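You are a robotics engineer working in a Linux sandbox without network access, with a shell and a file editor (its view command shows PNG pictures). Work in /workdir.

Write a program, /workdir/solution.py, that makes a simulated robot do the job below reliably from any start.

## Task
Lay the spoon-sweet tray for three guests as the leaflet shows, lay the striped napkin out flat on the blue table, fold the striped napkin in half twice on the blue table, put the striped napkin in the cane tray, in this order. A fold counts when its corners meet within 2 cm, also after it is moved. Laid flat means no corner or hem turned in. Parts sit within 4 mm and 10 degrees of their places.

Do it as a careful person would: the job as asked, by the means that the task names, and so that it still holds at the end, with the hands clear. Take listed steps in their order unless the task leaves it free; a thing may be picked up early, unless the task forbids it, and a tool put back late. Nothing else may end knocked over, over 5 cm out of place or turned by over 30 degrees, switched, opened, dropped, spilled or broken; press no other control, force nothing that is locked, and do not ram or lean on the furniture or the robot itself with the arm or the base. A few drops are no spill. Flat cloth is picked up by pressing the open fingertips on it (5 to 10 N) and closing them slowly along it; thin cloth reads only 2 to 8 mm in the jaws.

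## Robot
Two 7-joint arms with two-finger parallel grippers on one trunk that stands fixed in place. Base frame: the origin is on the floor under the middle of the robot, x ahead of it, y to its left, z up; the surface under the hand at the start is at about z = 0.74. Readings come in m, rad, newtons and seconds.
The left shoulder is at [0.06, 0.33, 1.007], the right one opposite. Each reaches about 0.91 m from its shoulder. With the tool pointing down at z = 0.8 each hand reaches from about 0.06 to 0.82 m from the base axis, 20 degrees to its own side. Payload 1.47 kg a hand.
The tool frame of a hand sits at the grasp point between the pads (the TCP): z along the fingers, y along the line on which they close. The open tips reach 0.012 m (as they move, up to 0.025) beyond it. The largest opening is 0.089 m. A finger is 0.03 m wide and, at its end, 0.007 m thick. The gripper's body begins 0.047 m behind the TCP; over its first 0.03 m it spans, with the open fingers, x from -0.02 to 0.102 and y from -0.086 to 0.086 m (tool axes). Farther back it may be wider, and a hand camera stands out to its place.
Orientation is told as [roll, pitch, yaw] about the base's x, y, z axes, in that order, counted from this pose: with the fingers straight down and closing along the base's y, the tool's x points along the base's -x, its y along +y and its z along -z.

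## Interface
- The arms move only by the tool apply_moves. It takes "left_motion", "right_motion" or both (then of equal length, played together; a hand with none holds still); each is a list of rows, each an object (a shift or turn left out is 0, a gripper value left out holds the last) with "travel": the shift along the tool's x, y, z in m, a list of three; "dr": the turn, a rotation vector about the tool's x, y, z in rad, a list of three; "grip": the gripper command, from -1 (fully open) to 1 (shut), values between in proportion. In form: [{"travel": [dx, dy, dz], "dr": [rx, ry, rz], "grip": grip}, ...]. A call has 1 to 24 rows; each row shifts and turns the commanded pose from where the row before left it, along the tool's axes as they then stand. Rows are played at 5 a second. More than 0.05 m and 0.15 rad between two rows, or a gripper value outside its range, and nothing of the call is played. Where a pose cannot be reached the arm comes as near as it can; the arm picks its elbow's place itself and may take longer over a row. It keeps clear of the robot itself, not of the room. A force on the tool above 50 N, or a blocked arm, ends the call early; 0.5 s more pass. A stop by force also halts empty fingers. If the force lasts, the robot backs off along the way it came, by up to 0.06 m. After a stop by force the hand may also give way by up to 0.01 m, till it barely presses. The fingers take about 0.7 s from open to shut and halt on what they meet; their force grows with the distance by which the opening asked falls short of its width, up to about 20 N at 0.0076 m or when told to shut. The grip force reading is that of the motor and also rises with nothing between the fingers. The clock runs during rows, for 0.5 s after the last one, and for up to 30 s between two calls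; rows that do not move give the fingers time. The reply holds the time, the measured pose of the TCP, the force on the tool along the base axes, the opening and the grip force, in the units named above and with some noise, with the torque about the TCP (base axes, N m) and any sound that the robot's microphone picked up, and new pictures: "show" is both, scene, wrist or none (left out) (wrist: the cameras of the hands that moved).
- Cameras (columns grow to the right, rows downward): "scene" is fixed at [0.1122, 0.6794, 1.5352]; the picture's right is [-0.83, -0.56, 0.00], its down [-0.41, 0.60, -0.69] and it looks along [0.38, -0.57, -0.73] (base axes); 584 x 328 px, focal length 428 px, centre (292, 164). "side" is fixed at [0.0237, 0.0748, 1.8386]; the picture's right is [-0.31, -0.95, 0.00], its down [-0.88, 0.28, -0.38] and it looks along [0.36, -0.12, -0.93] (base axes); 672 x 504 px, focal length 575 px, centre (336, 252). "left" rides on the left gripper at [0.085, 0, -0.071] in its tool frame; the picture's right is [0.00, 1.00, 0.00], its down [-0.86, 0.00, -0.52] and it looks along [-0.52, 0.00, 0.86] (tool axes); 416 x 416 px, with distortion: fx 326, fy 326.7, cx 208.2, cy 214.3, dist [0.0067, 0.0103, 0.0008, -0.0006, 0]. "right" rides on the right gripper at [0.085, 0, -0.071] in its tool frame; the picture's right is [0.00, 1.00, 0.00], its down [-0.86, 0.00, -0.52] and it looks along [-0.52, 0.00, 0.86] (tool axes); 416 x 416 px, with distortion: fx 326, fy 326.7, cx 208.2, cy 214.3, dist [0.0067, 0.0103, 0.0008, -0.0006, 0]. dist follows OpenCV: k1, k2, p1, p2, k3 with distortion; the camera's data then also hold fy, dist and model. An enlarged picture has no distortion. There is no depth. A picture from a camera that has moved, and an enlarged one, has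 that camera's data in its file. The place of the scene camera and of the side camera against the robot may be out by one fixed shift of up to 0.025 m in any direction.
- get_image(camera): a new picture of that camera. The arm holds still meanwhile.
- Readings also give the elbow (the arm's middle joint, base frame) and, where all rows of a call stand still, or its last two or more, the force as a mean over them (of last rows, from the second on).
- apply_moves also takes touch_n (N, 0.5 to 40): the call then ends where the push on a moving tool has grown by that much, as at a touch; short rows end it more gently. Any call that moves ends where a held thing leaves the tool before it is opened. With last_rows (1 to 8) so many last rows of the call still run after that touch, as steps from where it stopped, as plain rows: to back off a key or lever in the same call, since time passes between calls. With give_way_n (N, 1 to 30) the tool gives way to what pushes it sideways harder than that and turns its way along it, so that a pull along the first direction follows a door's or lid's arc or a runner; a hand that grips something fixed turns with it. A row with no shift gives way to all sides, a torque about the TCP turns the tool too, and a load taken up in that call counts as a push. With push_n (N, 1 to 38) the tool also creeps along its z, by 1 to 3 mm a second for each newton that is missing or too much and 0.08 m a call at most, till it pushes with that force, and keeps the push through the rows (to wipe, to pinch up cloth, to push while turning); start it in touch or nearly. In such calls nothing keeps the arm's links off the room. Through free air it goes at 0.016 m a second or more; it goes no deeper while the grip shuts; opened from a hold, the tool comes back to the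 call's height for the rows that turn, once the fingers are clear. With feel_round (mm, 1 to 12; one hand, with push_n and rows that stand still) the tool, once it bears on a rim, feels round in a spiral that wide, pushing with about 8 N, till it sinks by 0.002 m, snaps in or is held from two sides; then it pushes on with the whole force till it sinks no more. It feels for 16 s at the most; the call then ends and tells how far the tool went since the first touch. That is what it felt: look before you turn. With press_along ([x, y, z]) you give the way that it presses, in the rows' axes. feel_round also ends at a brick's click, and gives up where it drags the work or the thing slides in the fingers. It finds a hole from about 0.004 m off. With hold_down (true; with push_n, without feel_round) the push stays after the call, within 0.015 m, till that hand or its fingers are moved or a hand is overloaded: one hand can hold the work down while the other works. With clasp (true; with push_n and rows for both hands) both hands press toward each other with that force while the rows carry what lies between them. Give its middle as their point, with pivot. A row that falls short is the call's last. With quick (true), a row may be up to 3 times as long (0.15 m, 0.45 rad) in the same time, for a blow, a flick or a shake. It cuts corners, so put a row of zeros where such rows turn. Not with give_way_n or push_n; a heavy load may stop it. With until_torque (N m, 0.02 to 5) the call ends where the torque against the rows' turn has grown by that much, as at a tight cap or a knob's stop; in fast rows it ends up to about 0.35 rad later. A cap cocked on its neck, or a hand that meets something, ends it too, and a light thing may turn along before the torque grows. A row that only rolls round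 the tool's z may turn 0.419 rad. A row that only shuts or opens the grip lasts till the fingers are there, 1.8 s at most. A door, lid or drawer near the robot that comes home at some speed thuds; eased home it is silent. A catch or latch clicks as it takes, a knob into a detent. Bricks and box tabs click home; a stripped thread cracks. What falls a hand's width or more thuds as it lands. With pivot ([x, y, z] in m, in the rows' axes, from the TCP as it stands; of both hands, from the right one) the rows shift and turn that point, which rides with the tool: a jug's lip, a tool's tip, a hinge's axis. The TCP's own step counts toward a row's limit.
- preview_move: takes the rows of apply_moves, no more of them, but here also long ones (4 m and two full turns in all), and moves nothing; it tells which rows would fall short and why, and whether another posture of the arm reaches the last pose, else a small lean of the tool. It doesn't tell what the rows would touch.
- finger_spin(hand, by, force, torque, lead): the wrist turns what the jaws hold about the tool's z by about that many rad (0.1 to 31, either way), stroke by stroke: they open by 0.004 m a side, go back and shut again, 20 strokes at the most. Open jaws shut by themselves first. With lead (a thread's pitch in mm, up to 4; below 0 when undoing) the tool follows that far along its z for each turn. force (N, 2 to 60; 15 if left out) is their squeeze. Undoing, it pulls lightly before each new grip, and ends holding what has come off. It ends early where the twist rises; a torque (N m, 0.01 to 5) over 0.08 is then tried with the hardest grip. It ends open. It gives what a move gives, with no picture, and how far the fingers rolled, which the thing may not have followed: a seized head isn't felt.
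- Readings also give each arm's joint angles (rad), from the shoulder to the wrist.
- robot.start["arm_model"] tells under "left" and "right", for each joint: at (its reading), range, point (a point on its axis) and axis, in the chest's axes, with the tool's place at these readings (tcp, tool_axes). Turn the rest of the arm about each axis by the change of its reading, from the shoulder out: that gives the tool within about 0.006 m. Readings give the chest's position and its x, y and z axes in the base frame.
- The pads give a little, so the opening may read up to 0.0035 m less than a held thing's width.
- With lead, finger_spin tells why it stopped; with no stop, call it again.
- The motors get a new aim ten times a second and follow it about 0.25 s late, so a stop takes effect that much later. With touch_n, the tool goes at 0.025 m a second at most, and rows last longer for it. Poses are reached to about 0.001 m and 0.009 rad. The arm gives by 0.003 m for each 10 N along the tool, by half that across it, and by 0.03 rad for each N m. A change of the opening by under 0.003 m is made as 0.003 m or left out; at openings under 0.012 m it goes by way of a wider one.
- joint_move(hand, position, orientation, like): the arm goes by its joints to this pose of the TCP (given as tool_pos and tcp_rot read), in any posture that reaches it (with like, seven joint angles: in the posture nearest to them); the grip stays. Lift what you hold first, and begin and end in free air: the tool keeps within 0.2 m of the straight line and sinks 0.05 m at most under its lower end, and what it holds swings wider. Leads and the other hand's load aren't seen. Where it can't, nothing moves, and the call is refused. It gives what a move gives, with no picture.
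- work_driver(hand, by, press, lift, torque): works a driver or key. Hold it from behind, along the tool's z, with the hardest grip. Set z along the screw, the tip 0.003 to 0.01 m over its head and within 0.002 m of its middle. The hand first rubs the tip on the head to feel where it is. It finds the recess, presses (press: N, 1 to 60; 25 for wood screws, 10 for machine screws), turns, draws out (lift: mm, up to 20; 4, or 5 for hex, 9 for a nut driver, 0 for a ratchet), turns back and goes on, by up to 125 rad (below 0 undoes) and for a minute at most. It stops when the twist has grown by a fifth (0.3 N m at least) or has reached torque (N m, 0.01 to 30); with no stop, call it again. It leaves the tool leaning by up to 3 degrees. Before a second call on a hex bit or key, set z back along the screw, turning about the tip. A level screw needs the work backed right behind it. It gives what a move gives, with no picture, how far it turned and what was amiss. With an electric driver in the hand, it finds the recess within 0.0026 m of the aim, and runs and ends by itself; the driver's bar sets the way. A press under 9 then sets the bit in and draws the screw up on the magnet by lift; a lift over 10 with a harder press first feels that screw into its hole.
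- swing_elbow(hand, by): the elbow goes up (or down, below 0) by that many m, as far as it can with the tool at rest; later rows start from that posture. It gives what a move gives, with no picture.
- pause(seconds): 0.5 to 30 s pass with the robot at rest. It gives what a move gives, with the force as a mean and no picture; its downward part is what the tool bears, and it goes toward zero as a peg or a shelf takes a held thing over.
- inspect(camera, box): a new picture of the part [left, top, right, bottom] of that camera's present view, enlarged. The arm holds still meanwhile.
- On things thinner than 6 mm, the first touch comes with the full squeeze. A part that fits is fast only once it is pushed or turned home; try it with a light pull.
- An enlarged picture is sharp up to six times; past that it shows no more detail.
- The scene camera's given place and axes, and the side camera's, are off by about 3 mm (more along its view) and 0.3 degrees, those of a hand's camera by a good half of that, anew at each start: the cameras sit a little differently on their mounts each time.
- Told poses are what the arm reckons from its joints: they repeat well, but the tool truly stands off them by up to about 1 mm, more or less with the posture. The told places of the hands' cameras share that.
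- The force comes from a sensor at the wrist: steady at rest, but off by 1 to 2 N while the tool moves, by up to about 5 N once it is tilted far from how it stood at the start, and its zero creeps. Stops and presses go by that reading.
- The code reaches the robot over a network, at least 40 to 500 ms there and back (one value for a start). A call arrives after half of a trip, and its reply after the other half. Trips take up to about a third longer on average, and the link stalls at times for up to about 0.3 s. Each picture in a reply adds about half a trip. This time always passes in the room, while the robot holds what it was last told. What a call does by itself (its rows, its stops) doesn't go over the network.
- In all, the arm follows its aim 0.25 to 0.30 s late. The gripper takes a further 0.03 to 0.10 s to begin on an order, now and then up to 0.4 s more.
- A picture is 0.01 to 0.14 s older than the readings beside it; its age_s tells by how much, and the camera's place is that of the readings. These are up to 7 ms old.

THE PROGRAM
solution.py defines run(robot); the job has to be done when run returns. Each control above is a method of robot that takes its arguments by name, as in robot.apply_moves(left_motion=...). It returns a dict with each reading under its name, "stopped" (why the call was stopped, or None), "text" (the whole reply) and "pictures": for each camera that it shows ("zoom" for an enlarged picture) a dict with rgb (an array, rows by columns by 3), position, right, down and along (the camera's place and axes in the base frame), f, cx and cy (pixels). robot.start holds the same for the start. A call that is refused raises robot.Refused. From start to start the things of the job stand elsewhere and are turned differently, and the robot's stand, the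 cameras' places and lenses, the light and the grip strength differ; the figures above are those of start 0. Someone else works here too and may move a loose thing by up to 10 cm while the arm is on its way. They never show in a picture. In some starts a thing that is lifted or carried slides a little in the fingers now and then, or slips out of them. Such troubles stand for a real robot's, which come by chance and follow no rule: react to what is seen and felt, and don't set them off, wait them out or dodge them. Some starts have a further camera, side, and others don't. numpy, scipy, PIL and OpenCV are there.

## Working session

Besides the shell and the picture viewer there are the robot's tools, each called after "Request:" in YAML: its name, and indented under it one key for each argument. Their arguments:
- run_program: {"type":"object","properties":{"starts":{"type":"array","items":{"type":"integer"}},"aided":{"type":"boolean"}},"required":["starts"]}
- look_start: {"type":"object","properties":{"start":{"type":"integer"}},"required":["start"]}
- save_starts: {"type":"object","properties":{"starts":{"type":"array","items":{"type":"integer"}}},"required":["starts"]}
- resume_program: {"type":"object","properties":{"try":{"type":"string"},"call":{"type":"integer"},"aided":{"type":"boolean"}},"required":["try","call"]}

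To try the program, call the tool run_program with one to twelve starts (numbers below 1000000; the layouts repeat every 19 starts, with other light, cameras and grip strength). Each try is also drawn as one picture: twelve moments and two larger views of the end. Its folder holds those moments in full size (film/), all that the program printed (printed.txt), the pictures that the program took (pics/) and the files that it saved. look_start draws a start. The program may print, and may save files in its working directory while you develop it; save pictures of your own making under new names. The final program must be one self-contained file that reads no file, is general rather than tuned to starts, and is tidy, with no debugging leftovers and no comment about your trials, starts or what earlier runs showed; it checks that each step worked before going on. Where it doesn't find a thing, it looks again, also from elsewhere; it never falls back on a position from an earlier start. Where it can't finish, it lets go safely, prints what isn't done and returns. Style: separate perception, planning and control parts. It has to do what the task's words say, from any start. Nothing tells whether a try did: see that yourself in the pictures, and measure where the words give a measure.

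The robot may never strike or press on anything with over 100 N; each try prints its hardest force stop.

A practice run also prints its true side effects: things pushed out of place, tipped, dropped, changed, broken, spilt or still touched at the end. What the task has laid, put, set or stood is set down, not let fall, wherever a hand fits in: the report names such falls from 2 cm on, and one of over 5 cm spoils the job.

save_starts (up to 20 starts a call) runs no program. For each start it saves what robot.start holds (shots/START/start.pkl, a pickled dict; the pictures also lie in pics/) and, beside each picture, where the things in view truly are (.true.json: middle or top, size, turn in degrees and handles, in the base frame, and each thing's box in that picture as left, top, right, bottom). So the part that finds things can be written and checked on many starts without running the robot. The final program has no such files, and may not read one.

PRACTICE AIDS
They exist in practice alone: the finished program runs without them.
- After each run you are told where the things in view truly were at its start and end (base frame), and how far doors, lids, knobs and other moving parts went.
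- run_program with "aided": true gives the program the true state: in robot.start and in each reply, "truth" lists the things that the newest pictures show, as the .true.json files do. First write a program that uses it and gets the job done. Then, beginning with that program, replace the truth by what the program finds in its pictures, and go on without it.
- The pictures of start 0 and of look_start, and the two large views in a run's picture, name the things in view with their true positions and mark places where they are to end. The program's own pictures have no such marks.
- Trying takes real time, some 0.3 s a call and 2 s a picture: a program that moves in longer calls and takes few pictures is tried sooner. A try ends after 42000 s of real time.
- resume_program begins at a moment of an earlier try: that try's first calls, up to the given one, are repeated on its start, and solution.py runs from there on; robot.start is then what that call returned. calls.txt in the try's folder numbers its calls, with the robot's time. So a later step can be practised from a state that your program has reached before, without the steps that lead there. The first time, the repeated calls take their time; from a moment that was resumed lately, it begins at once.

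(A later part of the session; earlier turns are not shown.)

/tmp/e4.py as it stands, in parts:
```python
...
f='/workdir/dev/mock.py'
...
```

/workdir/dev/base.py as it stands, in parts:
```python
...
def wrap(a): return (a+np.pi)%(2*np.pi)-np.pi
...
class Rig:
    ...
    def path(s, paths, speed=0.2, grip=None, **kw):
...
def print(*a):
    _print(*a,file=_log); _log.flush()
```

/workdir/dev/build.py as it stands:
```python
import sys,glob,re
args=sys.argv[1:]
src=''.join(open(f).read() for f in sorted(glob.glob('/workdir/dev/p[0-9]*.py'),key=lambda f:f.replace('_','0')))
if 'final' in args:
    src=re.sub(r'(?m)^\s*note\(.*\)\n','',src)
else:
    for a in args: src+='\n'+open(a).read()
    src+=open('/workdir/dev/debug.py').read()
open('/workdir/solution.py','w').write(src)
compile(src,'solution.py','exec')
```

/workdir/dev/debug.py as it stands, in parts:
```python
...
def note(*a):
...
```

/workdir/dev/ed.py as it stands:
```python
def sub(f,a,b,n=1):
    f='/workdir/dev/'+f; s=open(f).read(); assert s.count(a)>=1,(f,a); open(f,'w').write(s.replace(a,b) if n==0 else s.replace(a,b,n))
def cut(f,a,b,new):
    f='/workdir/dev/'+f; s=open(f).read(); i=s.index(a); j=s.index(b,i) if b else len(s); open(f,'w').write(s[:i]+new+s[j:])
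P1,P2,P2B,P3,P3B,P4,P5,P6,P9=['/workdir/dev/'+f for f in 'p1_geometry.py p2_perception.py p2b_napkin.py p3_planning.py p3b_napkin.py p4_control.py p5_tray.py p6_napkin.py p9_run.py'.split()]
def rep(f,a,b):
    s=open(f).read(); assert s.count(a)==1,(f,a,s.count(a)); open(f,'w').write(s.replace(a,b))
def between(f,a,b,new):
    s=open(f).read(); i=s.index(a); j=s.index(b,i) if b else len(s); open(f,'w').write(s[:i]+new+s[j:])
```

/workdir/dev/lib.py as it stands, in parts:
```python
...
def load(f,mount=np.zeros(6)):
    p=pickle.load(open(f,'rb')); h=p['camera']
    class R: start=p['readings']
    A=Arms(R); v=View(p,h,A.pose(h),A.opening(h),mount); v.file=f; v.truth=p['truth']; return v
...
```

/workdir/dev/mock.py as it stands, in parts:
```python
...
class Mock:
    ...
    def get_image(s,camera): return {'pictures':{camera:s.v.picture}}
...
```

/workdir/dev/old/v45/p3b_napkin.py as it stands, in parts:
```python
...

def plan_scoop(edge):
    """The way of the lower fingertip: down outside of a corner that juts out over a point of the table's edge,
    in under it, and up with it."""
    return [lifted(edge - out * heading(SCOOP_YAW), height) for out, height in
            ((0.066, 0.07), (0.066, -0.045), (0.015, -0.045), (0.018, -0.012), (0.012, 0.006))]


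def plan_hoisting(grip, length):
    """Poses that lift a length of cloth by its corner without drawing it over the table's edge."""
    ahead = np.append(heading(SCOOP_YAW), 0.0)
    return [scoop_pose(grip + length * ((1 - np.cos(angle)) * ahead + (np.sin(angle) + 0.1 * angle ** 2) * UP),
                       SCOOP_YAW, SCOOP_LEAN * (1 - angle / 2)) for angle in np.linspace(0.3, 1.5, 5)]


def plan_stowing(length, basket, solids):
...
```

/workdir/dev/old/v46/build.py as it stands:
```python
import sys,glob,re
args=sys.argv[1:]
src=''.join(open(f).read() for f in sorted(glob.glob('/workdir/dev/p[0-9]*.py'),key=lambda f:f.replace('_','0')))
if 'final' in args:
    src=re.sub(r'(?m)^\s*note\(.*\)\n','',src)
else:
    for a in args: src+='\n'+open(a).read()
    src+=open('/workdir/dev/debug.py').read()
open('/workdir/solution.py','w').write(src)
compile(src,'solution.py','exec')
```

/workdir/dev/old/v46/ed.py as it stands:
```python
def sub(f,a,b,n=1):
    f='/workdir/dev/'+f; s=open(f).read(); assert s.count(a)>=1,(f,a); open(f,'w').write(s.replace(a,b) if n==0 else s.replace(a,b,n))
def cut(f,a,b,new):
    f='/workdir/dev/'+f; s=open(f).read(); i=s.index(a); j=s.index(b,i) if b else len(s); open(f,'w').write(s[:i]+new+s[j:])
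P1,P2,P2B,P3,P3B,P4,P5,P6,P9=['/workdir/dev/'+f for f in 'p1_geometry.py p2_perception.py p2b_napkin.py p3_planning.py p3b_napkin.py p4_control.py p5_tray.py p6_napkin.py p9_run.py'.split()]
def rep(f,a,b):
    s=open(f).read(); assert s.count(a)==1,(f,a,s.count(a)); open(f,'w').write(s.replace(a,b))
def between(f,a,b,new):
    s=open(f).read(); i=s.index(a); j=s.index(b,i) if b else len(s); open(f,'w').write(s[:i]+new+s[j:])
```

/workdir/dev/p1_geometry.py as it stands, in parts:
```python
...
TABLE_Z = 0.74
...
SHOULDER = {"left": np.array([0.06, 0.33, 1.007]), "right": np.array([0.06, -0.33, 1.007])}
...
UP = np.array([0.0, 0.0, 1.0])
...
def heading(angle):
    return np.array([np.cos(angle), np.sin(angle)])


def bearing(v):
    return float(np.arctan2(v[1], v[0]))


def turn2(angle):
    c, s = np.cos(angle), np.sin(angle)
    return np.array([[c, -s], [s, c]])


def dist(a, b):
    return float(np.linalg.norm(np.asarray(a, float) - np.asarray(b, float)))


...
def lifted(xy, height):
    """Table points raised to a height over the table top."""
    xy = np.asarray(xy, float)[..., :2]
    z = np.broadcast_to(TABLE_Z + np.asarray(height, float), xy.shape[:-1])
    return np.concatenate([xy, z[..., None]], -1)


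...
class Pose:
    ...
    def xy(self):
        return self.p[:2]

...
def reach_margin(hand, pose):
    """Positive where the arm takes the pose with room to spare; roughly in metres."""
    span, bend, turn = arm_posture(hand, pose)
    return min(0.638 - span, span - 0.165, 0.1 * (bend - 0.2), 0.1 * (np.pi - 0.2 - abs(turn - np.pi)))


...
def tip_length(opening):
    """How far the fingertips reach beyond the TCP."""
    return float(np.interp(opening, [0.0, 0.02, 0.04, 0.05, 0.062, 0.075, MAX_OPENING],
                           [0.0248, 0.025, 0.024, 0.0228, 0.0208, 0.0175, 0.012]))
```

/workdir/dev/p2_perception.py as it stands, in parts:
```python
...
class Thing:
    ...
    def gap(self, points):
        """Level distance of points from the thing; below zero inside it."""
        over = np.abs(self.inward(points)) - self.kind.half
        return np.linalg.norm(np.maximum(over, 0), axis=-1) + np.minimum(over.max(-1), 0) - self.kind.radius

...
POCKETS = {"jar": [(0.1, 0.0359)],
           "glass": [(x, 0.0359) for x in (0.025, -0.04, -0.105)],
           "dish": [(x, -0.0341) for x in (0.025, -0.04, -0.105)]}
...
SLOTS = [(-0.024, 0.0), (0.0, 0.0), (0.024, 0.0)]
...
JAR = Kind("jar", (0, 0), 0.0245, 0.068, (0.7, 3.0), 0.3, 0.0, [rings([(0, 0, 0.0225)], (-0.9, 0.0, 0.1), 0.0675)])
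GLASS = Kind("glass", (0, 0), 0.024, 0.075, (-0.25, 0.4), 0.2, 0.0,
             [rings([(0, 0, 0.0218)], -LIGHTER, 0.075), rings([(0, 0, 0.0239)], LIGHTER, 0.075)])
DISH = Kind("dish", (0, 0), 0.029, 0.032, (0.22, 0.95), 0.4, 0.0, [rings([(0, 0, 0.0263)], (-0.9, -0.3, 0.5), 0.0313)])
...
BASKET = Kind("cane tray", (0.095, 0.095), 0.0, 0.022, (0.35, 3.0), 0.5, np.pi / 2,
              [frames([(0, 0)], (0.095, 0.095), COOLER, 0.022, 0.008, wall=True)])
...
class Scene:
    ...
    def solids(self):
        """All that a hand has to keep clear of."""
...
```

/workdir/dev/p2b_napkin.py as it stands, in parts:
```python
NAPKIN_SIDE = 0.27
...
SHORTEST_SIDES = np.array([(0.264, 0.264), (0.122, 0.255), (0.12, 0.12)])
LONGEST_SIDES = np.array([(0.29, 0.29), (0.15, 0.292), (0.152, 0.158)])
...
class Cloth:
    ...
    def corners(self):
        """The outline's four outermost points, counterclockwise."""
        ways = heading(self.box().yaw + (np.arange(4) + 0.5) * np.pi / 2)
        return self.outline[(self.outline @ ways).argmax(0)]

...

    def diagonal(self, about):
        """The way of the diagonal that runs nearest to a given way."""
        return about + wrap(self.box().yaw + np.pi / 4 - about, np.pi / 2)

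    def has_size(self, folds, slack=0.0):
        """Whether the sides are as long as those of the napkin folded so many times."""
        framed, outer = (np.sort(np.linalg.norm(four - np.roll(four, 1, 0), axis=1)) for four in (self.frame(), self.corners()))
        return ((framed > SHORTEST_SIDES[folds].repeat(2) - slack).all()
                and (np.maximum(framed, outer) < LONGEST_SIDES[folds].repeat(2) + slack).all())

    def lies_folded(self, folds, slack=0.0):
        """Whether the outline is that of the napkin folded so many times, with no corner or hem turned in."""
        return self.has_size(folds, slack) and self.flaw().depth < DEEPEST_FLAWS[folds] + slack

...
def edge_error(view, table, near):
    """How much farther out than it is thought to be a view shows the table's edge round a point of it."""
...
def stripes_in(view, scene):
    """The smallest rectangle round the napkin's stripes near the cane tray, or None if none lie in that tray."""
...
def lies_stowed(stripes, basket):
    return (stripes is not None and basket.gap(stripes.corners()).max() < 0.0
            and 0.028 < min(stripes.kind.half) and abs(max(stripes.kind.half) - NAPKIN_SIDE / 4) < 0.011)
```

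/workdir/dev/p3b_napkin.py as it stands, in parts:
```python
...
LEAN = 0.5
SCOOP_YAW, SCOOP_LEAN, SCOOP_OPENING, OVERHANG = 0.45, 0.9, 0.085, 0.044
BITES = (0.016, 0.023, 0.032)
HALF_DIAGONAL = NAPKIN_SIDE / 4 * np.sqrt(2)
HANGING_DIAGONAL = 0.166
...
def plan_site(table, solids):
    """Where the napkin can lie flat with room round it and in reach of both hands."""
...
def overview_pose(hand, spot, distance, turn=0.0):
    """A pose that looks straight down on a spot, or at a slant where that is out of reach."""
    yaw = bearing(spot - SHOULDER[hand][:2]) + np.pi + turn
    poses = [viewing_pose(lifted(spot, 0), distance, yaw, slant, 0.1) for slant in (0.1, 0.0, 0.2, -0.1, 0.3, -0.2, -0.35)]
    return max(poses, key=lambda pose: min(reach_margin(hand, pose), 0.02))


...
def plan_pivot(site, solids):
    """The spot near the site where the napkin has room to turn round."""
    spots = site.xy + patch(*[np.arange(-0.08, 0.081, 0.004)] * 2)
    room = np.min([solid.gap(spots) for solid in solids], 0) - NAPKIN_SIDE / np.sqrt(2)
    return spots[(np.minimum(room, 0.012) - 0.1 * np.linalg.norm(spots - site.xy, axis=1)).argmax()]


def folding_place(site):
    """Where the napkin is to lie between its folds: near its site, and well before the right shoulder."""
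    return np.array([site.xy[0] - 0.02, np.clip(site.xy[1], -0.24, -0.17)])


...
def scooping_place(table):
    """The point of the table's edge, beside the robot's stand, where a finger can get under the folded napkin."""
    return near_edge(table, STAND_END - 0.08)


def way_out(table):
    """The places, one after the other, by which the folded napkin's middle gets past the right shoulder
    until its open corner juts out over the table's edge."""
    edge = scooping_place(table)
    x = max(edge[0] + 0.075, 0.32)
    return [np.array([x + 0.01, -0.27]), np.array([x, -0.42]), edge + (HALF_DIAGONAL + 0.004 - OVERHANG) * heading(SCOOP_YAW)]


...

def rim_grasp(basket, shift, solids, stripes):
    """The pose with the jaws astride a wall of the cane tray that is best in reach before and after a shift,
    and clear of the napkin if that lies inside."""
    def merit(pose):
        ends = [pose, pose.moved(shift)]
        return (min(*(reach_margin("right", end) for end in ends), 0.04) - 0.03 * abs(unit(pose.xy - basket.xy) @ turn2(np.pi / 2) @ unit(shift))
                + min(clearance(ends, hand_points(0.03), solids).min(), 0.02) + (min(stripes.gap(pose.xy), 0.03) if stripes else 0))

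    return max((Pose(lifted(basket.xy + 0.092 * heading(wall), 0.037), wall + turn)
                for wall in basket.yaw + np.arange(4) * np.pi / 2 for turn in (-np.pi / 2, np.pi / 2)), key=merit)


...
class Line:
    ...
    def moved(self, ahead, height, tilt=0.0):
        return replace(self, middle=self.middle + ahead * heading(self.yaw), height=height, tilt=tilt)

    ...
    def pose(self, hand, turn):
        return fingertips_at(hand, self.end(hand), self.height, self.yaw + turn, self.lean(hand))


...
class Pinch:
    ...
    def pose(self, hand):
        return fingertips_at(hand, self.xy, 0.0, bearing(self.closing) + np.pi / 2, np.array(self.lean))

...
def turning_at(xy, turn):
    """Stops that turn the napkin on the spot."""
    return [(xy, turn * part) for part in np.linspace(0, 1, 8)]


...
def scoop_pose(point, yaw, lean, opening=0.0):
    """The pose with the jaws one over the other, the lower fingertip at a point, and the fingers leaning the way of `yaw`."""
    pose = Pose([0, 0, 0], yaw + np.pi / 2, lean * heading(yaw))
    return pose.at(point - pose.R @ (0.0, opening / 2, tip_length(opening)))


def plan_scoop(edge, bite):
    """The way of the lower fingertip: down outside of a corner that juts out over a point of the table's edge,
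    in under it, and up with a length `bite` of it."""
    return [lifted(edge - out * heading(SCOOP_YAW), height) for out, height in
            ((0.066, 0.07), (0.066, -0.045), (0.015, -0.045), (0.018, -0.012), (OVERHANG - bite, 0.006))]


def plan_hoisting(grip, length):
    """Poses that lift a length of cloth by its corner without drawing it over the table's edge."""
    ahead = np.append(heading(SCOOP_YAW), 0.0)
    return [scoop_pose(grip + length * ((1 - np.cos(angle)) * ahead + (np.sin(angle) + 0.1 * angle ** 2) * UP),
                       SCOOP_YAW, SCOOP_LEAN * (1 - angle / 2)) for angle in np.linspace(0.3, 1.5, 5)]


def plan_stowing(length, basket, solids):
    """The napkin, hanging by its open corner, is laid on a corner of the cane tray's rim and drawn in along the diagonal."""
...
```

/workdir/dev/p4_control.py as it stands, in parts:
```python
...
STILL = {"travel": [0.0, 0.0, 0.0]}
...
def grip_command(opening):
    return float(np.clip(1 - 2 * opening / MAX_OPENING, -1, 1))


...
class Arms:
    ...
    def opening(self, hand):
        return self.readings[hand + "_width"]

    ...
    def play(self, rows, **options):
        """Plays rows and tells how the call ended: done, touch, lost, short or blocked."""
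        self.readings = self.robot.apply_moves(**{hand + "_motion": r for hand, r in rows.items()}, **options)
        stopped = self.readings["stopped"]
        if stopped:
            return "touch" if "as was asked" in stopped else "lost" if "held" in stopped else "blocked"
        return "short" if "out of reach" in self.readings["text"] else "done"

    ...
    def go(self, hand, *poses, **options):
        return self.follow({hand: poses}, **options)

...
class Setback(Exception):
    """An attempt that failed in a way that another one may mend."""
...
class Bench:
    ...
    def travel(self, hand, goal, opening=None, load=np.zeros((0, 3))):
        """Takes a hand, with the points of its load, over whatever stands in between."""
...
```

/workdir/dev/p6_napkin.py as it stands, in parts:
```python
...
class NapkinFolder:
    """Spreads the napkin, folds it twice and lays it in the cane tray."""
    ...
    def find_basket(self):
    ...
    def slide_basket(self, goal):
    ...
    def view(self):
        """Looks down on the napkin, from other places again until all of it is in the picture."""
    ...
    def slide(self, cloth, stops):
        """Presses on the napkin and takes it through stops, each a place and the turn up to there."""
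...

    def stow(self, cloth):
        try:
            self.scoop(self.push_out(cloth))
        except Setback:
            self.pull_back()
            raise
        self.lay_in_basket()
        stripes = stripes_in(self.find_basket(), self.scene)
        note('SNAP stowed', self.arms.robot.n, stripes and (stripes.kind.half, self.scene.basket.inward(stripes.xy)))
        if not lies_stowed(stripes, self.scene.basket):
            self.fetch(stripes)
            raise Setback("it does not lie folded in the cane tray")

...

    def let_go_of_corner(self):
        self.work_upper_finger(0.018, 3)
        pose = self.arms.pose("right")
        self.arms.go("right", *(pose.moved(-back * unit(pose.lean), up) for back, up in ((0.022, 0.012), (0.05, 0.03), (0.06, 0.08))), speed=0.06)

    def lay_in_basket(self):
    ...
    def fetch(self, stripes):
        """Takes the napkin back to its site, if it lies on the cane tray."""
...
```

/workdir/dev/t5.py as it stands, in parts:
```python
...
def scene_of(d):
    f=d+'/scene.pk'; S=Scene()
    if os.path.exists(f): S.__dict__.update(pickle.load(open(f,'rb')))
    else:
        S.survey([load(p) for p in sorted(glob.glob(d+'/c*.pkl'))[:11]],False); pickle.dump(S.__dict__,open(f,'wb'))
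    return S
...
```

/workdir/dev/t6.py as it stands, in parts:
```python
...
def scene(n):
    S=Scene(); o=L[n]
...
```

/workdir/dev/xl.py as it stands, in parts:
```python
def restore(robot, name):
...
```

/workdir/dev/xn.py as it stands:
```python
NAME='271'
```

```bash
cd /workdir/dev; cat t5.py | head -40; cat xr2.py | head -30; cat > t87.py <<'E'
from lib import *
import json
for s in range(19):
    fs=[f for f in glob.glob('/workdir/shots/*/pics/*scene.true.json') if int(f.split('/')[3])%19==s]
    if not fs: print(s,'none'); continue
    T=json.load(open(fs[0])); T=T if isinstance(T,list) else T['things']
    g={t['name']:t for t in T}
    tb=g['blue table']; c=tb.get('centre') or tb.get('top')
    print(s,'edge %.2f right %.2f'%(c[0]-0.365,c[1]-0.69),*['%s(%.2f %.2f %d)'%(k[:4],*g[k]['centre'][:2],g[k].get('yaw',0)) for k in g if k in('cane tray','serving tray','striped napkin') or 'block' in k or 'leaf' in k])
E
python3 t87.py; grep -n '^  #4[23][0-9] ' ../runs/067_start304/log.txt | cut -c1-200; grep -v '^  #' ../runs/067_start304/log.txt | grep -E 'SITE|RIM|survey'
```

```text
# offline: Cloth on SNAP pictures: t5.py cols size run:names
import sys,re,time; sys.path.insert(0,'/workdir/dev')
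from lib import *
def scene_of(d):
    f=d+'/scene.pk'; S=Scene()
    if os.path.exists(f): S.__dict__.update(pickle.load(open(f,'rb')))
    else:
        S.survey([load(p) for p in sorted(glob.glob(d+'/c*.pkl'))[:11]],False); pickle.dump(S.__dict__,open(f,'wb'))
    return S
def draw(v,c,truth,label,size,marks=()):
    g=Grid.around(c.centre if c.found else c.grid.xy.mean((0,1)),0.19,0.19*2/size)
    o=cv2.remap(v.picture['rgb'],v.project(lifted(g.xy,0.001)).astype(np.float32),None,cv2.INTER_LINEAR)[size-1::-1,size-1::-1].copy()
    def px(p): q=size-1-(np.array(p[:2])-g.low)/g.cell; return (int(round(q[1])),int(round(q[0])))
    if c.found:
        for t in c.tips(): cv2.line(o,px(t.xy),px(t.xy+0.012*t.outward),(255,255,255),1); cv2.putText(o,'%.1f %.2f'%(t.turn,t.likeness),px(t.xy+0.02*t.outward+[0,0.03]),0,0.36,(255,255,255),1)
        label+=' s%.2f%s'%(c.share,'' if c.whole else ' CUT')
    if truth:
        for i,p in enumerate(truth['own_corners']): cv2.circle(o,px(p),3,(255,255,0),1); cv2.putText(o,'%d'%i,px(np.add(p[:2],[-0.012,0])),0,0.36,(255,255,0),1)
        label+=' T%.2f'%truth['lies_open']
    for P in marks: cv2.polylines(o,[np.array([px(p) for p in P])],False,(0,255,0),1)
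    cv2.putText(o,label,(3,13),0,0.4,(255,255,255),1)
    return o
if __name__=='__main__':
    cols,size=int(sys.argv[1]),int(sys.argv[2]); T=[]
    for a in sys.argv[3:]:
        pat,names=a.split(':')
        for d in sorted(glob.glob(f'/workdir/runs/{pat}'),key=lambda s:int(s.split('start')[-1])):
            S=scene_of(d); S.basket=None if 0 else S.basket
            for nm,n in [l.split()[1:3] for l in open(d+'/log.txt') if l.startswith('SNAP') and re.fullmatch(names,l.split()[1])]:
                v=load(f'{d}/c{int(n):03d}.pkl'); t=[t for t in v.truth if t['name']=='striped napkin'][0]
                k=[t for t in v.truth if t['name']=='cane tray']
                if k: S.basket.xy=np.array((k[0].get('top') or k[0]['centre'])[:2])
                t0=time.time(); c=Cloth([v],Grid.around(t['centre'][:2],0.28,0.001),S); T.append(draw(v,c,t,d.split('start')[-1]+' '+nm,size)); t1=time.time()-t0
    print(t1); montage(T,cols)
def run(robot):
    robot.tag = 'cloth'
    B = restore(robot, NAME); F = NapkinFolder(B); S = B.scene; A = B.arms
    others = [s for s in S.solids() if s is not S.basket]
    F.site = plan_site(S.table, others); F.pivot = plan_pivot(F.site, others); note('TRAY DONE')
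    cloth = F.view(); F.spines = [bearing(cloth.centre - corners(robot)[:, :2].mean(0))]
    F.fold(cloth, 1); F.view()
0 edge 0.24 right -0.74 serv(0.54 0.12 -98) stri(0.47 -0.20 0) cane(0.47 -0.45 -52) fork(0.35 0.07 -78)
1 edge 0.34 right -0.64 serv(0.64 0.17 -98) stri(0.55 -0.14 0) cane(0.61 -0.38 -95) fork(0.37 0.12 -94)
2 edge 0.29 right -0.64 serv(0.55 0.14 -79) stri(0.59 -0.14 0) cane(0.50 -0.42 -73) fork(0.38 0.13 -87)
549:  #420 t708/998 work_jaws<pinch_up<fold L P(0.3838 -0.1344 h0.0258 y2.05 l-0.00,-0.00) F[1.6,0.3,6.3] w0.0020 g23 R P(0.5035 -0.3597 h0.0257 y2.05 l0.01,-0.00) F[-1.6,-0.3,8.0] w0.0020 g22
552:  #421 t713/1017 trace<_tr<fold L P(0.2176 -0.1101 h0.1905 y1.57 l-0.50,0.00) F[1.5,0.4,0.3] w0.0020 g23 R P(0.2181 -0.3681 h0.1926 y1.57 l-0.50,0.00) F[-0.3,0.1,-0.5] w0.0020 g24
553:  #422 pic right _truth<_tr<fold [[0.198,-0.378,0.789],[0.207,-0.115,0.789],[0.197,-0.099,0.788],[0.197,-0.376,0.792]] 0.12
555:  #423 t717/1035 trace<_tr<fold L P(0.4604 -0.1131 h0.0298 y1.57 l-0.50,0.00) F[1.2,0.3,0.6] w0.0020 g23 R P(0.4594 -0.3665 h0.0285 y1.57 l-0.50,-0.00) F[-0.4,-0.1,-0.5] w0.0020 g23
556:  #424 t719/1040 set_opening<release<fold L P(0.4601 -0.1132 h0.0300 y1.57 l-0.50,0.00) F[1.3,0.4,0.4] w0.0145 g0 R P(0.4594 -0.3657 h0.0286 y1.58 l-0.50,-0.00) F[-0.6,0.3,-0.5] w0.0139 g0
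557:  #425 t721/1044 release<fold<_fold L P(0.4832 -0.1132 h0.1331 y1.57 l-0.50,0.00) F[1.2,0.2,0.2] w0.0145 g0 R P(0.4832 -0.3664 h0.1330 y1.58 l-0.50,-0.00) F[-0.7,0.1,-0.9] w0.0139 g0
558:  #426 t722/1045 set_opening<release<fold L P(0.4837 -0.1131 h0.1334 y1.57 l-0.50,0.00) F[1.4,0.3,0.4] w0.0403 g0 R P(0.4833 -0.3662 h0.1329 y1.58 l-0.50,-0.00) F[-0.7,0.4,-0.4] w0.0399 g0
559:  #427 t728/1049 travel<park<take_turn L P(0.2767 0.5350 h0.3381 y3.81 l-0.06,-0.01) F[1.2,0.4,0.6] w0.0403 g0
560:  #428 t730/1050 travel<park<take_turn L P(0.2490 0.6201 h0.3594 y4.10 l-0.00,-0.01) F[1.4,0.4,0.7] w0.0403 g0
561:  #429 t735/1054 travel<view<_timed_view R P(0.3878 -0.2435 h0.3614 y3.40 l0.33,0.09) F[-0.4,0.3,-0.8] w0.0888 g0
562:  #430 pic right look<view<_timed_view [[0.325,-0.377,0.745],[0.327,-0.109,0.741],[0.328,-0.097,0.744],[0.326,-0.375,0.745]] 0.5
564:  #431 t740/1058 travel<raised_end<fold_and_stow R P(0.3258 -0.2428 h0.0615 y1.55 l0.01,0.35) F[-0.7,0.4,-0.3] w0.0888 g0
565:  #432 pic right look<raised_end<fold_and_stow [[0.325,-0.377,0.745],[0.327,-0.109,0.741],[0.328,-0.097,0.744],[0.326,-0.375,0.745]] 0.5
566:  #433 t746/1063 travel<raised_end<fold_and_stow R P(0.3257 -0.2323 h0.0608 y4.02 l-0.00,-0.21) F[-0.6,0.3,-0.5] w0.0888 g0
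567:  #434 t748/1065 travel<raised_end<fold_and_stow R P(0.3259 -0.2294 h0.0607 y4.69 l-0.00,-0.35) F[-0.3,0.1,-0.7] w0.0888 g0
568:  #435 pic right look<raised_end<fold_and_stow [[0.325,-0.377,0.745],[0.327,-0.109,0.741],[0.328,-0.097,0.744],[0.326,-0.375,0.745]] 0.5
571:  #436 t753/1069 travel<park<take_turn R P(0.2524 -0.6069 h0.3513 y2.28 l-0.00,-0.01) F[-0.3,0.4,-0.6] w0.0888 g0
572:  #437 t754/1070 travel<park<take_turn R P(0.2502 -0.6196 h0.3611 y2.20 l-0.01,-0.00) F[-0.5,0.6,-0.6] w0.0888 g0
573:  #438 t760/1074 travel<come_over<slide L P(0.3617 -0.0535 h0.1781 y0.88 l0.00,-0.00) F[1.3,0.4,0.9] w0.0703 g0
574:  #439 t763/1076 travel<come_over<slide L P(0.3921 -0.2372 h0.1285 y0.00 l-0.00,0.00) F[1.4,0.3,0.9] w0.0703 g0
survey [('serving tray', array([0.5356, 0.1154]), np.float64(4.58), np.float64(0.83)), ('cane tray', array([ 0.4664, -0.4487]), np.float64(0.67), np.float64(0.91)), ('leaflet', array([0.8134, 0.002 ]), np.float64(-0.03), np.float64(0.97)), ('fork block', array([0.352 , 0.0652]), np.float64(1.78), np.float64(0.74)), ('jar', array([0.3738, 0.1971]), np.float64(0.0), np.float64(0.97)), ('dish', array([0.2712, 0.2246]), np.float64(0.0), np.float64(0.97)), ('dish', array([0.361 , 0.2984]), np.float64(0.0), np.float64(0.96)), ('dish', array([ 0.4493, -0.0973]), np.float64(0.0), np.float64(0.87)), ('glass', array([0.5395, 0.4267]), np.float64(0.0), np.float64(0.79)), ('glass', array([0.4103, 0.4027]), np.float64(0.0), np.float64(0.76)), ('glass', array([0.4959, 0.3243]), np.float64(0.0), np.float64(0.64))]
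SITE [ 0.448 -0.24 ] 0.5
RIM 0.005 [ 0.0711 -0.1093]
RIM 0.005 [-0.0702  0.1077]Traceback (most recent call last):
  File "/workdir/dev/t87.py", line 9, in <module>
    print(s,'edge %.2f right %.2f'%(c[0]-0.365,c[1]-0.69),*['%s(%.2f %.2f %d)'%(k[:4],*g[k]['centre'][:2],g[k].get('yaw',0)) for k in g if k in('cane tray','serving tray','striped napkin') or 'block' in k or 'leaf' in k])
                                                                                       ~~~~^^^^^^^^^^
KeyError: 'centre'
```

```bash
cd /workdir/dev; sed -i "s/\*g\[k\]\['centre'\]\[:2\]/*(g[k].get('centre') or g[k].get('top') or (0,0))[:2]/" t87.py; python3 t87.py; ls /workdir/runs/066*/scene.pk | wc -l; ls /workdir/runs/*/scene.pk | wc -l
```

```text
0 edge 0.24 right -0.74 serv(0.54 0.12 -98) stri(0.47 -0.20 0) cane(0.47 -0.45 -52) fork(0.35 0.07 -78)
1 edge 0.34 right -0.64 serv(0.64 0.17 -98) stri(0.55 -0.14 0) cane(0.61 -0.38 -95) fork(0.37 0.12 -94)
2 edge 0.29 right -0.64 serv(0.55 0.14 -79) stri(0.59 -0.14 0) cane(0.50 -0.42 -73) fork(0.38 0.13 -87)
3 edge 0.29 right -0.64 serv(0.55 0.31 179) stri(0.56 -0.14 0) cane(0.52 -0.40 58) fork(0.36 0.14 -87)
4 edge 0.34 right -0.69 serv(0.66 0.16 -85) stri(0.57 -0.18 0) cane(0.58 -0.45 126) fork(0.37 0.07 -90)
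5 edge 0.19 right -0.64 serv(0.50 0.16 -88) stri(0.44 -0.07 0) cane(0.37 -0.38 -69) fork(0.23 0.07 -84)
6 edge 0.34 right -0.69 serv(0.59 0.13 97) stri(0.52 -0.19 0) cane(0.61 -0.47 111) fork(0.40 0.14 -74)
7 edge 0.34 right -0.69 serv(0.59 0.13 -176) stri(0.57 -0.20 0) cane(0.52 -0.43 -112) fork(0.39 0.05 -92)
8 edge 0.34 right -0.59 serv(0.65 0.21 82) stri(0.57 -0.09 0) cane(0.46 -0.33 -100) fork(0.39 0.24 -105)
9 edge 0.19 right -0.69 serv(0.47 0.11 83) stri(0.47 -0.16 0) cane(0.46 -0.47 126) fork(0.34 0.01 -97) leaf(0.77 0.16 -94)
10 edge 0.19 right -0.69 serv(0.49 0.17 93) stri(0.46 -0.18 0) cane(0.31 -0.42 -95) fork(0.33 0.14 -77)
11 edge 0.19 right -0.79 serv(0.48 0.07 94) stri(0.43 -0.24 0) cane(0.34 -0.55 101) fork(0.28 -0.04 -121) leaf(0.73 0.01 -100)
12 edge 0.29 right -0.59 serv(0.58 0.19 -91) stri(0.51 -0.04 0) cane(0.42 -0.32 -80) fork(0.33 0.13 -97)
13 edge 0.19 right -0.74 serv(0.46 0.05 -85) stri(0.39 -0.23 0) cane(0.40 -0.49 56) fork(0.25 -0.09 -67) leaf(0.75 0.15 -88)
14 edge 0.19 right -0.59 serv(0.49 0.22 -82) stri(0.41 -0.04 0) cane(0.32 -0.27 -96) fork(0.24 0.15 -67)
15 edge 0.34 right -0.74 serv(0.66 0.06 -92) stri(0.55 -0.22 0) cane(0.56 -0.46 -86) fork(0.41 0.02 -93)
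16 edge 0.29 right -0.64 serv(0.59 0.18 -93) stri(0.53 -0.15 0) cane(0.51 -0.39 120) fork(0.35 0.03 -51)
17 edge 0.19 right -0.69 serv(0.51 0.16 -95) stri(0.40 -0.17 0) cane(0.40 -0.45 76) fork(0.25 0.04 -107) leaf(0.74 0.10 -90)
18 edge 0.29 right -0.74 serv(0.61 0.04 -83) stri(0.57 -0.21 0) cane(0.58 -0.52 118) fork(0.33 0.05 -84)
10
53
```

```bash
cd /workdir/dev; cat > e1.py <<'E'
from ed import *
rep(P3B,'''SCOOP_YAW, SCOOP_LEAN, SCOOP_OPENING, OVERHANG = 0.45, 0.9, 0.085, 0.044
BITES = (0.016, 0.023, 0.032)
''','''SCOOP_YAW, SCOOP_LEAN, SCOOP_OPENING = 0.45, 0.9, 0.085
''')
between(P3B,'def way_out(table)','def rim_grasp','''def lane(table):
    """The places by which the folded napkin's middle gets past the right shoulder."""
    x = max(scooping_place(table)[0] + 0.08, 0.32)
    return [np.array([x + 0.01, -0.27]), np.array([x, -0.42])]


@dataclass
class Handle:
    """A point of the folded napkin's outline that is to jut out over the table's edge, the way from there
    into the napkin, and the length that the jaws are to take by its faces."""
    xy: np.ndarray
    inward: float
    bite: float

    @property
    def overhang(self):
        return self.bite + 0.012


def handle_of(cloth, spines):
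    """One end of the napkin that is folded once; the open corner of the one that is folded twice."""
    box = cloth.box()
    if len(spines) == 1:
        inward = cloth.side_along(spines[0] + np.pi / 2)
        return Handle(box.xy + turn2(inward) @ (-max(box.kind.half), PT['aside']), inward, PT['bite'])
    inward = cloth.side_along(spines[0] + wrap(spines[1] - spines[0]) / 2 - np.pi / 4) + np.pi / 4
    return Handle(box.xy - np.hypot(*box.kind.half) * heading(inward), inward, 0.032)


PT = dict(aside=0.02, bite=0.024, short=0.0, path=((0.3, 0.45, 0.6), (0.65, 0.75, 0.3), (1.0, 0.93, 0.0), (1.45, 0.55, -0.25), (1.85, 0.2, -0.55), (2.0, 0.07, -0.7)))


def plan_shift(basket, site, pivot, table, solids):
    """The shortest way to slide the cane tray well clear of where the napkin is to lie, to turn, and to be scooped up."""
    shifts = [length * heading(angle) for length in np.arange(0, 0.45, 0.01) for angle in np.arange(-2.4, 0.8, 0.1)]
    strip, square = (scooping_place(table) + turn2(SCOOP_YAW) @ (ahead, -0.02) for ahead in (0.1, 0.168))
    circles = [(pivot, NAPKIN_SIDE / np.sqrt(2)), (strip, 0.56 * NAPKIN_SIDE), (square, HALF_DIAGONAL),
               *((xy, HALF_DIAGONAL) for xy in np.linspace(*lane(table), 4))]

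    def room(shift):
        halfway, end = (Thing(BASKET, basket.xy + part * shift, basket.yaw) for part in (0.5, 1.0))
        edge = np.vstack([halfway.corners(), end.corners()])
        return min(site.gap(end.corners()).min() - 0.07, *(end.gap(xy) - radius - 0.02 for xy, radius in circles),
                   2 * (0.03 - table.gap(edge).max()), 0.72 - dist(end.xy, SHOULDER["right"][:2]),
                   *(solid.gap(edge).min() - 0.01 for solid in solids), 0.0)

    return max(shifts, key=room)


''')
between(P3B,'def plan_scoop','def plan_hoisting','''def plan_scoop(edge):
    """The way of the lower fingertip: down outside of cloth that juts out over a point of the table's edge,
    in under it, and up with it."""
    return [lifted(edge - out * heading(SCOOP_YAW), height) for out, height in
            ((0.066, 0.07), (0.066, -0.045), (0.015, -0.045), (0.018, -0.012), (0.012, 0.006))]


def plan_turnover(grip, length):
    """Poses that carry the napkin's end a length ahead and turn it over, without pulling on the half that stays."""
    ahead = np.append(heading(SCOOP_YAW), 0.0)
    return [scoop_pose(grip + length / 2 * (on * ahead + up * UP), SCOOP_YAW, lean) for on, up, lean in PT['path']]


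''')
between(P2B,'    def diagonal(self','    def has_size','''    def side_along(self, about):
        """The way of the side that runs nearest to a given way."""
        return about + wrap(self.box().yaw - about, np.pi / 2)

''')
between(P6,'    def stow(self','    def let_go_of_corner','''    def fold_across(self, cloth):
        """A pinch on the table is not sure of both layers. So the jaws take one end by its faces, and lay it on the other."""
        cloth, handle, edge = self.push_out(cloth)
        grip = self.scoop(edge)
        self.arms.go("right", *plan_turnover(grip, 2 * (max(cloth.box().kind.half) - handle.bite) - PT['short']), speed=0.08)
        self.let_go_of_corner()
        self.spines.append(SCOOP_YAW + np.pi)

    def stow(self, cloth):
        _, _, edge = self.push_out(cloth)
        self.arms.go("right", *plan_hoisting(self.scoop(edge), HANGING_DIAGONAL), speed=0.1)
        self.lay_in_basket()
        stripes = stripes_in(self.find_basket(), self.scene)
        note('SNAP stowed', self.arms.robot.n, stripes and (stripes.kind.half, self.scene.basket.inward(stripes.xy)))
        if not lies_stowed(stripes, self.scene.basket):
            self.fetch(stripes)
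            raise Setback("it does not lie folded in the cane tray")

    def push_out(self, cloth):
        """Slides the folded napkin until its handle juts out. Gives the napkin and its handle as they then lie,
        and the point of the table's edge under that."""
        table, ahead, edge = self.scene.table, heading(SCOOP_YAW), scooping_place(self.scene.table)
        for _ in range(4):
            handle = handle_of(cloth, self.spines)
            turn, seen = wrap(SCOOP_YAW - handle.inward), edge - (edge_error(cloth.view, table, edge), 0.0)
            overhang = (seen[0] - handle.xy[0]) / ahead[0]
            note('OVERHANG', overhang, seen, handle.xy, turn)
            if abs(overhang - handle.overhang) < 0.005 and abs(turn) < 0.1 and dist(handle.xy + overhang * ahead, edge) < 0.025:
                return cloth, replace(handle, bite=handle.bite + overhang - handle.overhang), handle.xy + overhang * ahead
            stops = [(xy, 0.0) for xy in lane(table) if xy[1] < cloth.centre[1]] or turning_at(cloth.centre, turn * (abs(turn) > 0.5))
            self.slide(cloth, [*stops, (seen - handle.overhang * ahead + turn2(turn) @ (cloth.centre - handle.xy), turn)])
            cloth = self.view()
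            if not cloth.fits_box(len(self.spines)):
                break
        raise Setback("it does not lie ready at the table's edge")

    def pull_back(self, cloth):
        """Slides the napkin from the table's edge back to where it was folded."""
        stops = lane(self.scene.table)
        if cloth.centre[1] < stops[0][1] - 0.05:
            self.slide(cloth, [(xy, 0.0) for xy in (*(stop for stop in stops[::-1] if stop[1] > cloth.centre[1]), folding_place(self.site))])

    def scoop(self, edge):
        """Takes all layers by their faces where they jut out over a point of the table's edge, and gives the place of the grip."""
        arms, way = self.arms, plan_scoop(edge)
        poses = [scoop_pose(point, SCOOP_YAW, SCOOP_LEAN, SCOOP_OPENING) for point in way]
        self.bench.travel("right", poses[0], SCOOP_OPENING)
        arms.go("right", *poses[1:3], speed=0.08)
        arms.go("right", *poses[3:], speed=0.03)
        self.work_upper_finger(0.0, 9)
        note('SCOOP %.1f' % (1000 * arms.opening("right")))
        if arms.opening("right") < 0.0015:
            self.let_go_of_corner()
            raise Setback("the jaws missed it")
        return way[-1]

    def work_upper_finger(self, opening, rows):
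        """Opens or shuts the right hand's leaning jaws with the lower fingertip staying where it is."""
        arms = self.arms
        openings, lower = np.linspace(arms.opening("right"), opening, rows + 1), -np.sign(arms.pose("right").R[2, 1])
        tips = np.array([(0.0, lower * width / 2, tip_length(width)) for width in openings])
        arms.play({"right": [{"travel": (before - after).tolist(), "grip": grip_command(width)}
                             for before, after, width in zip(tips, tips[1:], openings[1:])] + [STILL] * 2})

''')
rep(P2B,'    def lies_folded','''    def fits_box(self, folds):
        """Whether the rectangle round the napkin is about that of the one folded so many times, even if a corner droops."""
        sides = 2 * np.sort(self.box().kind.half)
        return (SHORTEST_SIDES[folds] - 0.01 < sides).all() and (sides < LONGEST_SIDES[folds] + 0.005).all()

    def lies_folded''')
E
python3 e1.py; grep -n "table.gap" p2b_napkin.py; sed -n 1,140p p2_perception.py
```

```text
41:        warm = colour_field(views, grid, 0.001, is_cloth) * (scene.table.gap(grid.xy) < -0.002)
147:        near = (np.abs(across) < 0.025) & (np.abs(along) < 0.05) & (scene.table.gap(self.grid.xy) < -0.004)
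155:        band = seen & (np.abs(np.abs(self.inside) - 0.012) < 0.005) & (scene.table.gap(self.grid.xy) < -0.005)
163:    gap = table.gap(grid.xy)
165:    found = outermost[(outermost > -0.012) & (table.gap(grid.xy[-1]) < -0.02)]


# ======================================================================================
# Perception
# ======================================================================================

BRIGHTNESS = np.array([1.0, 1.0, 1.0]) / 3
WARMTH = np.array([1.0, 0.0, -1.0])
TABLE_TINT = np.array([-0.27, 0.0, 0.03])


class View:
    """A hand camera's picture in log colours, with the table's colour as zero.
    `tint` stands in for that colour where the picture shows too little of the table."""

    def __init__(self, picture, hand, tool, opening, mount, tint=TABLE_TINT):
        self.picture, self.hand, self.tool = picture, hand, tool
        self.remount(mount)
        rgb = np.log(picture["rgb"].astype(np.float32) + 8)
        self.clear = np.ones(rgb.shape[:2], np.uint8)
        for side in (-1, 1):
            self.hide(tool.p + finger_corners(opening, side) @ tool.R.T)
        teal = rgb[..., 1] - rgb[..., 0]
        blue = (teal > 0.08) & (rgb[..., 2] - rgb[..., 0] > -0.08) & (self.clear > 0)
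        if blue.sum() > 2000:
            table = np.median(rgb[blue & (teal > np.percentile(teal[blue], 75) - 0.08)], 0)
        else:
            table = np.median(rgb[..., 1]) + tint
        self.colour, self.tint = (rgb - table).astype(np.float32), table - table[1]

    def remount(self, mount):
        """Corrects the told camera place by a shift and a turn in the camera's own axes."""
        told = np.array([self.picture[axis] for axis in ("right", "down", "along")]).T
        self.eye = np.array(self.picture["position"]) + told @ mount[:3]
        self.axes = told @ rotation(mount[3:])

    def project(self, points):
        """Pixel columns and rows of points; far outside the picture for points behind the camera."""
        p = self.picture
        local = (np.asarray(points, float) - self.eye) @ self.axes
        depth = np.maximum(local[..., 2], 1e-3)
        x, y = local[..., 0] / depth, local[..., 1] / depth
        k1, k2, p1, p2, _ = p.get("dist", np.zeros(5))
        r2 = np.minimum(x * x + y * y, 1.5)
        gain = 1 + k1 * r2 + k2 * r2 * r2
        x, y = x * gain + 2 * p1 * x * y + p2 * (r2 + 2 * x * x), y * gain + p1 * (r2 + 2 * y * y) + 2 * p2 * x * y
        uv = np.stack([p["cx"] + p["f"] * x, p["cy"] + p.get("fy", p["f"]) * y], -1) - 0.5
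        return np.where(local[..., 2:] > 1e-3, np.clip(uv, -5000, 5000), -5000)

    def hide(self, corners):
        """Marks the part of the picture that a body with these corners covers."""
        corners = corners[(corners - self.eye) @ self.axes[:, 2] > 0.01]
        if len(corners) > 2:
            cv2.fillConvexPoly(self.clear, cv2.convexHull(self.project(corners).round().astype(np.int32)), 0)

    def without(self, things):
        """The same view with all that these things cover hidden."""
        view = copy.copy(self)
        view.clear = self.clear.copy()
        for thing in things:
            view.hide(thing.corners(0.002))
        return view

    def sees(self, points):
        """The share of these points that is in sight."""
        return self.sample(np.reshape(points, (1, -1, 3)))[1].mean()

    def sample(self, points):
        """Colours at a two-dimensional array of points, and where they are in sight."""
        uv = self.project(points).astype(np.float32)
        colour = cv2.remap(self.colour, uv, None, cv2.INTER_LINEAR, borderMode=cv2.BORDER_REPLICATE)
        return colour, cv2.remap(self.clear, uv, None, cv2.INTER_NEAREST) > 0


def finger_corners(opening, side):
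    tip = tip_length(opening)
    return np.array([[x, side * (opening / 2 + y), tip - z] for x in (-0.017, 0.017)
                     for y, z in ((-0.001, -0.002), (0.009, -0.002), (-0.001, 0.045), (0.03, 0.045))])


@dataclass
class Edge:
    """A level edge of a thing, in the thing's frame. `contrast` weighs the colours so that they rise outward.
    An edge that tops a `wall` is sharp only where that wall faces away from the camera."""
    points: np.ndarray
    normals: np.ndarray
    contrast: np.ndarray
    height: float
    wall: bool = False


def rings(circles, contrast, height, count=32):
    normals = heading(np.arange(count) * 2 * np.pi / count).T
    return Edge(np.vstack([np.array([x, y]) + r * normals for x, y, r in circles]),
                np.tile(normals, (len(circles), 1)), np.array(contrast), height)


def frames(centres, half, contrast, height, spacing, wall=False):
    points, normals = [], []
    for centre, axis, side in itertools.product(centres, (0, 1), (-1, 1)):
        normal = side * np.eye(2)[axis]
        count = max(2, round(2 * half[1 - axis] / spacing))
        for along in np.linspace(-1, 1, count + 2)[1:-1] * half[1 - axis]:
            points.append(np.array(centre) + normal * half[axis] + np.eye(2)[1 - axis] * along)
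            normals.append(normal)
    return Edge(np.array(points), np.array(normals), np.array(contrast), height, wall)


def lines(stretches, contrast, height):
    """An edge of straight stretches, each with its middle, its normal and half of its length."""
    points = [np.add(middle, turn2(np.pi / 2) @ normal * along) for middle, normal, half in stretches
              for along in np.linspace(-half, half, 8)]
    return Edge(np.array(points), np.repeat([normal for _, normal, _ in stretches], 8, 0), np.array(contrast), height)


@dataclass(eq=False)
class Kind:
    """What one kind of thing looks like, and the room it takes: a box with rounded corners."""
    name: str
    half: tuple
    radius: float
    height: float
    warmth: tuple = (0.0, 0.0)
    least_match: float = 0.5
    period: float = 0.0
    edges: list = field(default_factory=list)


@dataclass(eq=False)
class Thing:
    kind: Kind
    xy: np.ndarray
    yaw: float = 0.0
    lift: float = 0.0
    score: float = 0.0

    def outward(self, points):
        """Points of the thing's frame in the base frame."""
        return self.xy + np.asarray(points) @ turn2(self.yaw).T
```

```bash
cd /workdir/dev; python3 - <<'E'
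from ed import *
rep(P3B,"(-max(box.kind.half), PT['aside'])","(max(box.kind.half) - NAPKIN_SIDE, PT['aside'])")
rep(P2B,"SHORTEST_SIDES[folds] - 0.01 <","0.9 * SHORTEST_SIDES[folds] <")
E
cat > xp.py <<'E'
def zoom(F, tag, m, half=45):
    r = F.arms.robot
    for cam in ('scene', 'side'):
        try:
            p = CAMS.get(cam) or CAMS.setdefault(cam, r.get_image(camera=cam)['pictures'][cam])
            d = m - np.array(p['position']); u = p['cx'] + p['f'] * (d @ p['right']) / (d @ p['along']); v = p['cy'] + p['f'] * (d @ p['down']) / (d @ p['along'])
            h = 0.17 * p['f'] / (d @ p['along']); H, W = p['rgb'].shape[:2]
            r.inspect(camera=cam, box=[int(max(u - h, 0)), int(max(v - h, 0)), int(min(u + h, W)), int(min(v + h, H))]); note('SNAP zoom' + tag, r.n)
        except Exception as e: note(str(e)[:60])
        break
CAMS = {}
def tell(F, tag):
    r = F.arms.robot; r.get_image(camera='right'); t = [t for t in r.truth or [] if t['name'] == 'striped napkin']
    if not t: return note('SNAP', tag, r.n, 'unseen')
    C = np.array(t[0]['own_corners']); e = scooping_place(F.scene.table); D = (C[:, :2] - e) @ turn2(SCOOP_YAW)
    note('SNAP', tag, r.n, '|'.join('%4.0f %4.0f %3.0f' % (*(1000 * d), 1000 * (c[2] - TABLE_Z)) for d, c in zip(D, C)), 'E%.0f' % (1000 * max(dist(u, v) for u in C for v in C)), 'w%.1f' % (1000 * F.arms.opening('right')))
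def run(robot):
    robot.tag = 'cloth'
    B = restore(robot, NAME); F = NapkinFolder(B); S = B.scene; A = B.arms
    others = [s for s in S.solids() if s is not S.basket]
    F.site = plan_site(S.table, others); F.pivot = plan_pivot(F.site, others); note('TRAY DONE')
    goal = S.basket.xy + plan_shift(S.basket, F.site, F.pivot, S.table, others)
    if STAGE < 1: F.slide_basket(goal)
    else: S.basket.xy = goal
    if STAGE > 1: S.napkin = scooping_place(S.table) + (0.11, 0.03)
    cloth = F.view(); F.spines = [bearing(cloth.centre - corners(robot)[:, :2].mean(0))]
    cloth, handle, edge = F.push_out(cloth); tell(F, 'out')
    grip = F.scoop(edge); tell(F, 'shut')
    poses = plan_turnover(grip, NAPKIN_SIDE - 2 * handle.bite - PT['short'])
    for k, part in enumerate((poses[:3], poses[3:4], poses[4:])):
        A.go('right', *part, speed=0.08); tell(F, 'p%d' % k)
        if k != 1: zoom(F, str(k), lifted(edge + 0.13 * heading(SCOOP_YAW), 0.04))
    F.let_go_of_corner(); S.napkin = edge + 0.16 * heading(SCOOP_YAW); F.view(); tell(F, 'end')
E
echo "NAME='p304'; STAGE=0" > xn.py; python3 build.py xl.py xn.py xp.py; cat > t88.py <<'E'
from mock import *
import glob
seen=set()
for d in sorted(glob.glob('/workdir/runs/*/scene.pk'))[::-1]:
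    d=os.path.dirname(d); s=int(d.split('start')[-1])%19
    if s in seen: continue
    try: S=scene_of(d); S.table.gap(np.zeros(2)); S.loose=[]; S.forks_in_block=[]; S.forks_in_rack=list(SLOTS); S.seated=[(k,p) for k in (JAR,GLASS,DISH) for p in POCKETS[k.name]]; O=[q for q in S.solids() if q is not S.basket]
    except Exception as e: continue
    seen.add(s); site=plan_site(S.table,O); pv=plan_pivot(site,O); sh=plan_shift(S.basket,site,pv,S.table,O)
    end=Thing(BASKET,S.basket.xy+sh,S.basket.yaw); e=scooping_place(S.table); g=rim_grasp(S.basket,sh,O,None)
    print(s,d[-12:],np.round(e,3),np.round(S.basket.xy,2),np.round(sh,2),np.round(end.xy,2),'gaps %.3f %.3f'%(end.gap(e+turn2(SCOOP_YAW)@(0.1,-0.02))-0.151,end.gap(pv)-0.191),'edge %.3f'%S.table.gap(end.corners()).max(),'reach %.3f %.3f'%(reach_margin('right',g),reach_margin('right',g.moved(sh))),'stow %.3f'%plan_stowing(HANGING_DIAGONAL,end,O).margin, 'view %.3f'%reach_margin('right',overview_pose('right',end.xy,0.33)))
E
OMP_NUM_THREADS=1 timeout 500 python3 t88.py > t88.out 2>&1 &
sleep 1
```

```text
(no output)
```

Request:
resume_program:
  try: "067_start304"
  call: 430
  aided: true

```text
start 304: the program ran to its end; ended at 925 s after 96 calls; force stops 0; side effects: none; picture: runs/068_start304/film.png
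truly, at the start (base frame, m): serving tray middle [0.536, 0.117, 0.761], turned -98.0 degrees; guest glass middle [0.41, 0.405, 0.778], turned 129.0 degrees; sweet dish middle [0.271, 0.227, 0.756], turned 111.0 degrees; sweet fork middle [0.344, 0.09, 0.8], turned -78.0 degrees; guest glass middle [0.54, 0.428, 0.778], turned 31.0 degrees; sweet dish middle [0.361, 0.3, 0.756], turned -75.0 degrees; sweet fork middle [0.349, 0.066, 0.8], turned -78.0 degrees; guest glass middle [0.496, 0.326, 0.778], turned 56.0 degrees; sweet dish middle [0.449, -0.097, 0.756], turned -111.0 degrees; sweet fork middle [0.359, 0.044, 0.8], turned -78.0 degrees; fig sweet jar middle [0.374, 0.199, 0.774], turned 131.0 degrees; striped napkin middle [0.468, -0.205, 0.755], its own corners [[0.357, -0.154, 0.741], [0.399, -0.19, 0.741], [0.548, -0.212, 0.741], [0.526, -0.111, 0.742]], 32% lying open; blue table top [0.605, -0.05, 0.74], turned 90.0 degrees; cane tray top [0.466, -0.45, 0.745], turned 128.0 degrees; fork block middle [0.352, 0.067, 0.757], turned -78.0 degrees; cane tray middle [0.466, -0.45, 0.751], turned -52.0 degrees
truly, at the end (base frame, m): serving tray middle [0.536, 0.117, 0.761], turned -98.0 degrees; guest glass middle [0.586, 0.215, 0.786], turned 50.0 degrees; sweet dish middle [0.517, 0.225, 0.764], turned -3.0 degrees; sweet fork middle [0.492, 0.046, 0.808], turned 82.0 degrees; guest glass middle [0.578, 0.15, 0.786], turned -47.0 degrees; sweet dish middle [0.508, 0.159, 0.764], turned -128.0 degrees; sweet fork middle [0.486, 0.0, 0.808], turned -98.0 degrees; guest glass middle [0.568, 0.086, 0.786], turned 4.0 degrees; sweet dish middle [0.5, 0.096, 0.764], turned -119.0 degrees; sweet fork middle [0.489, 0.023, 0.808], turned -98.0 degrees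; fig sweet jar middle [0.557, 0.012, 0.782], turned 123.0 degrees; striped napkin middle [0.394, -0.484, 0.744], its own corners [[0.428, -0.413, 0.769], [0.406, -0.404, 0.741], [0.415, -0.397, 0.744], [0.432, -0.41, 0.769]], 28% lying open; blue table top [0.605, -0.05, 0.74], turned 90.0 degrees; cane tray top [0.612, -0.621, 0.745], turned 128.0 degrees
```

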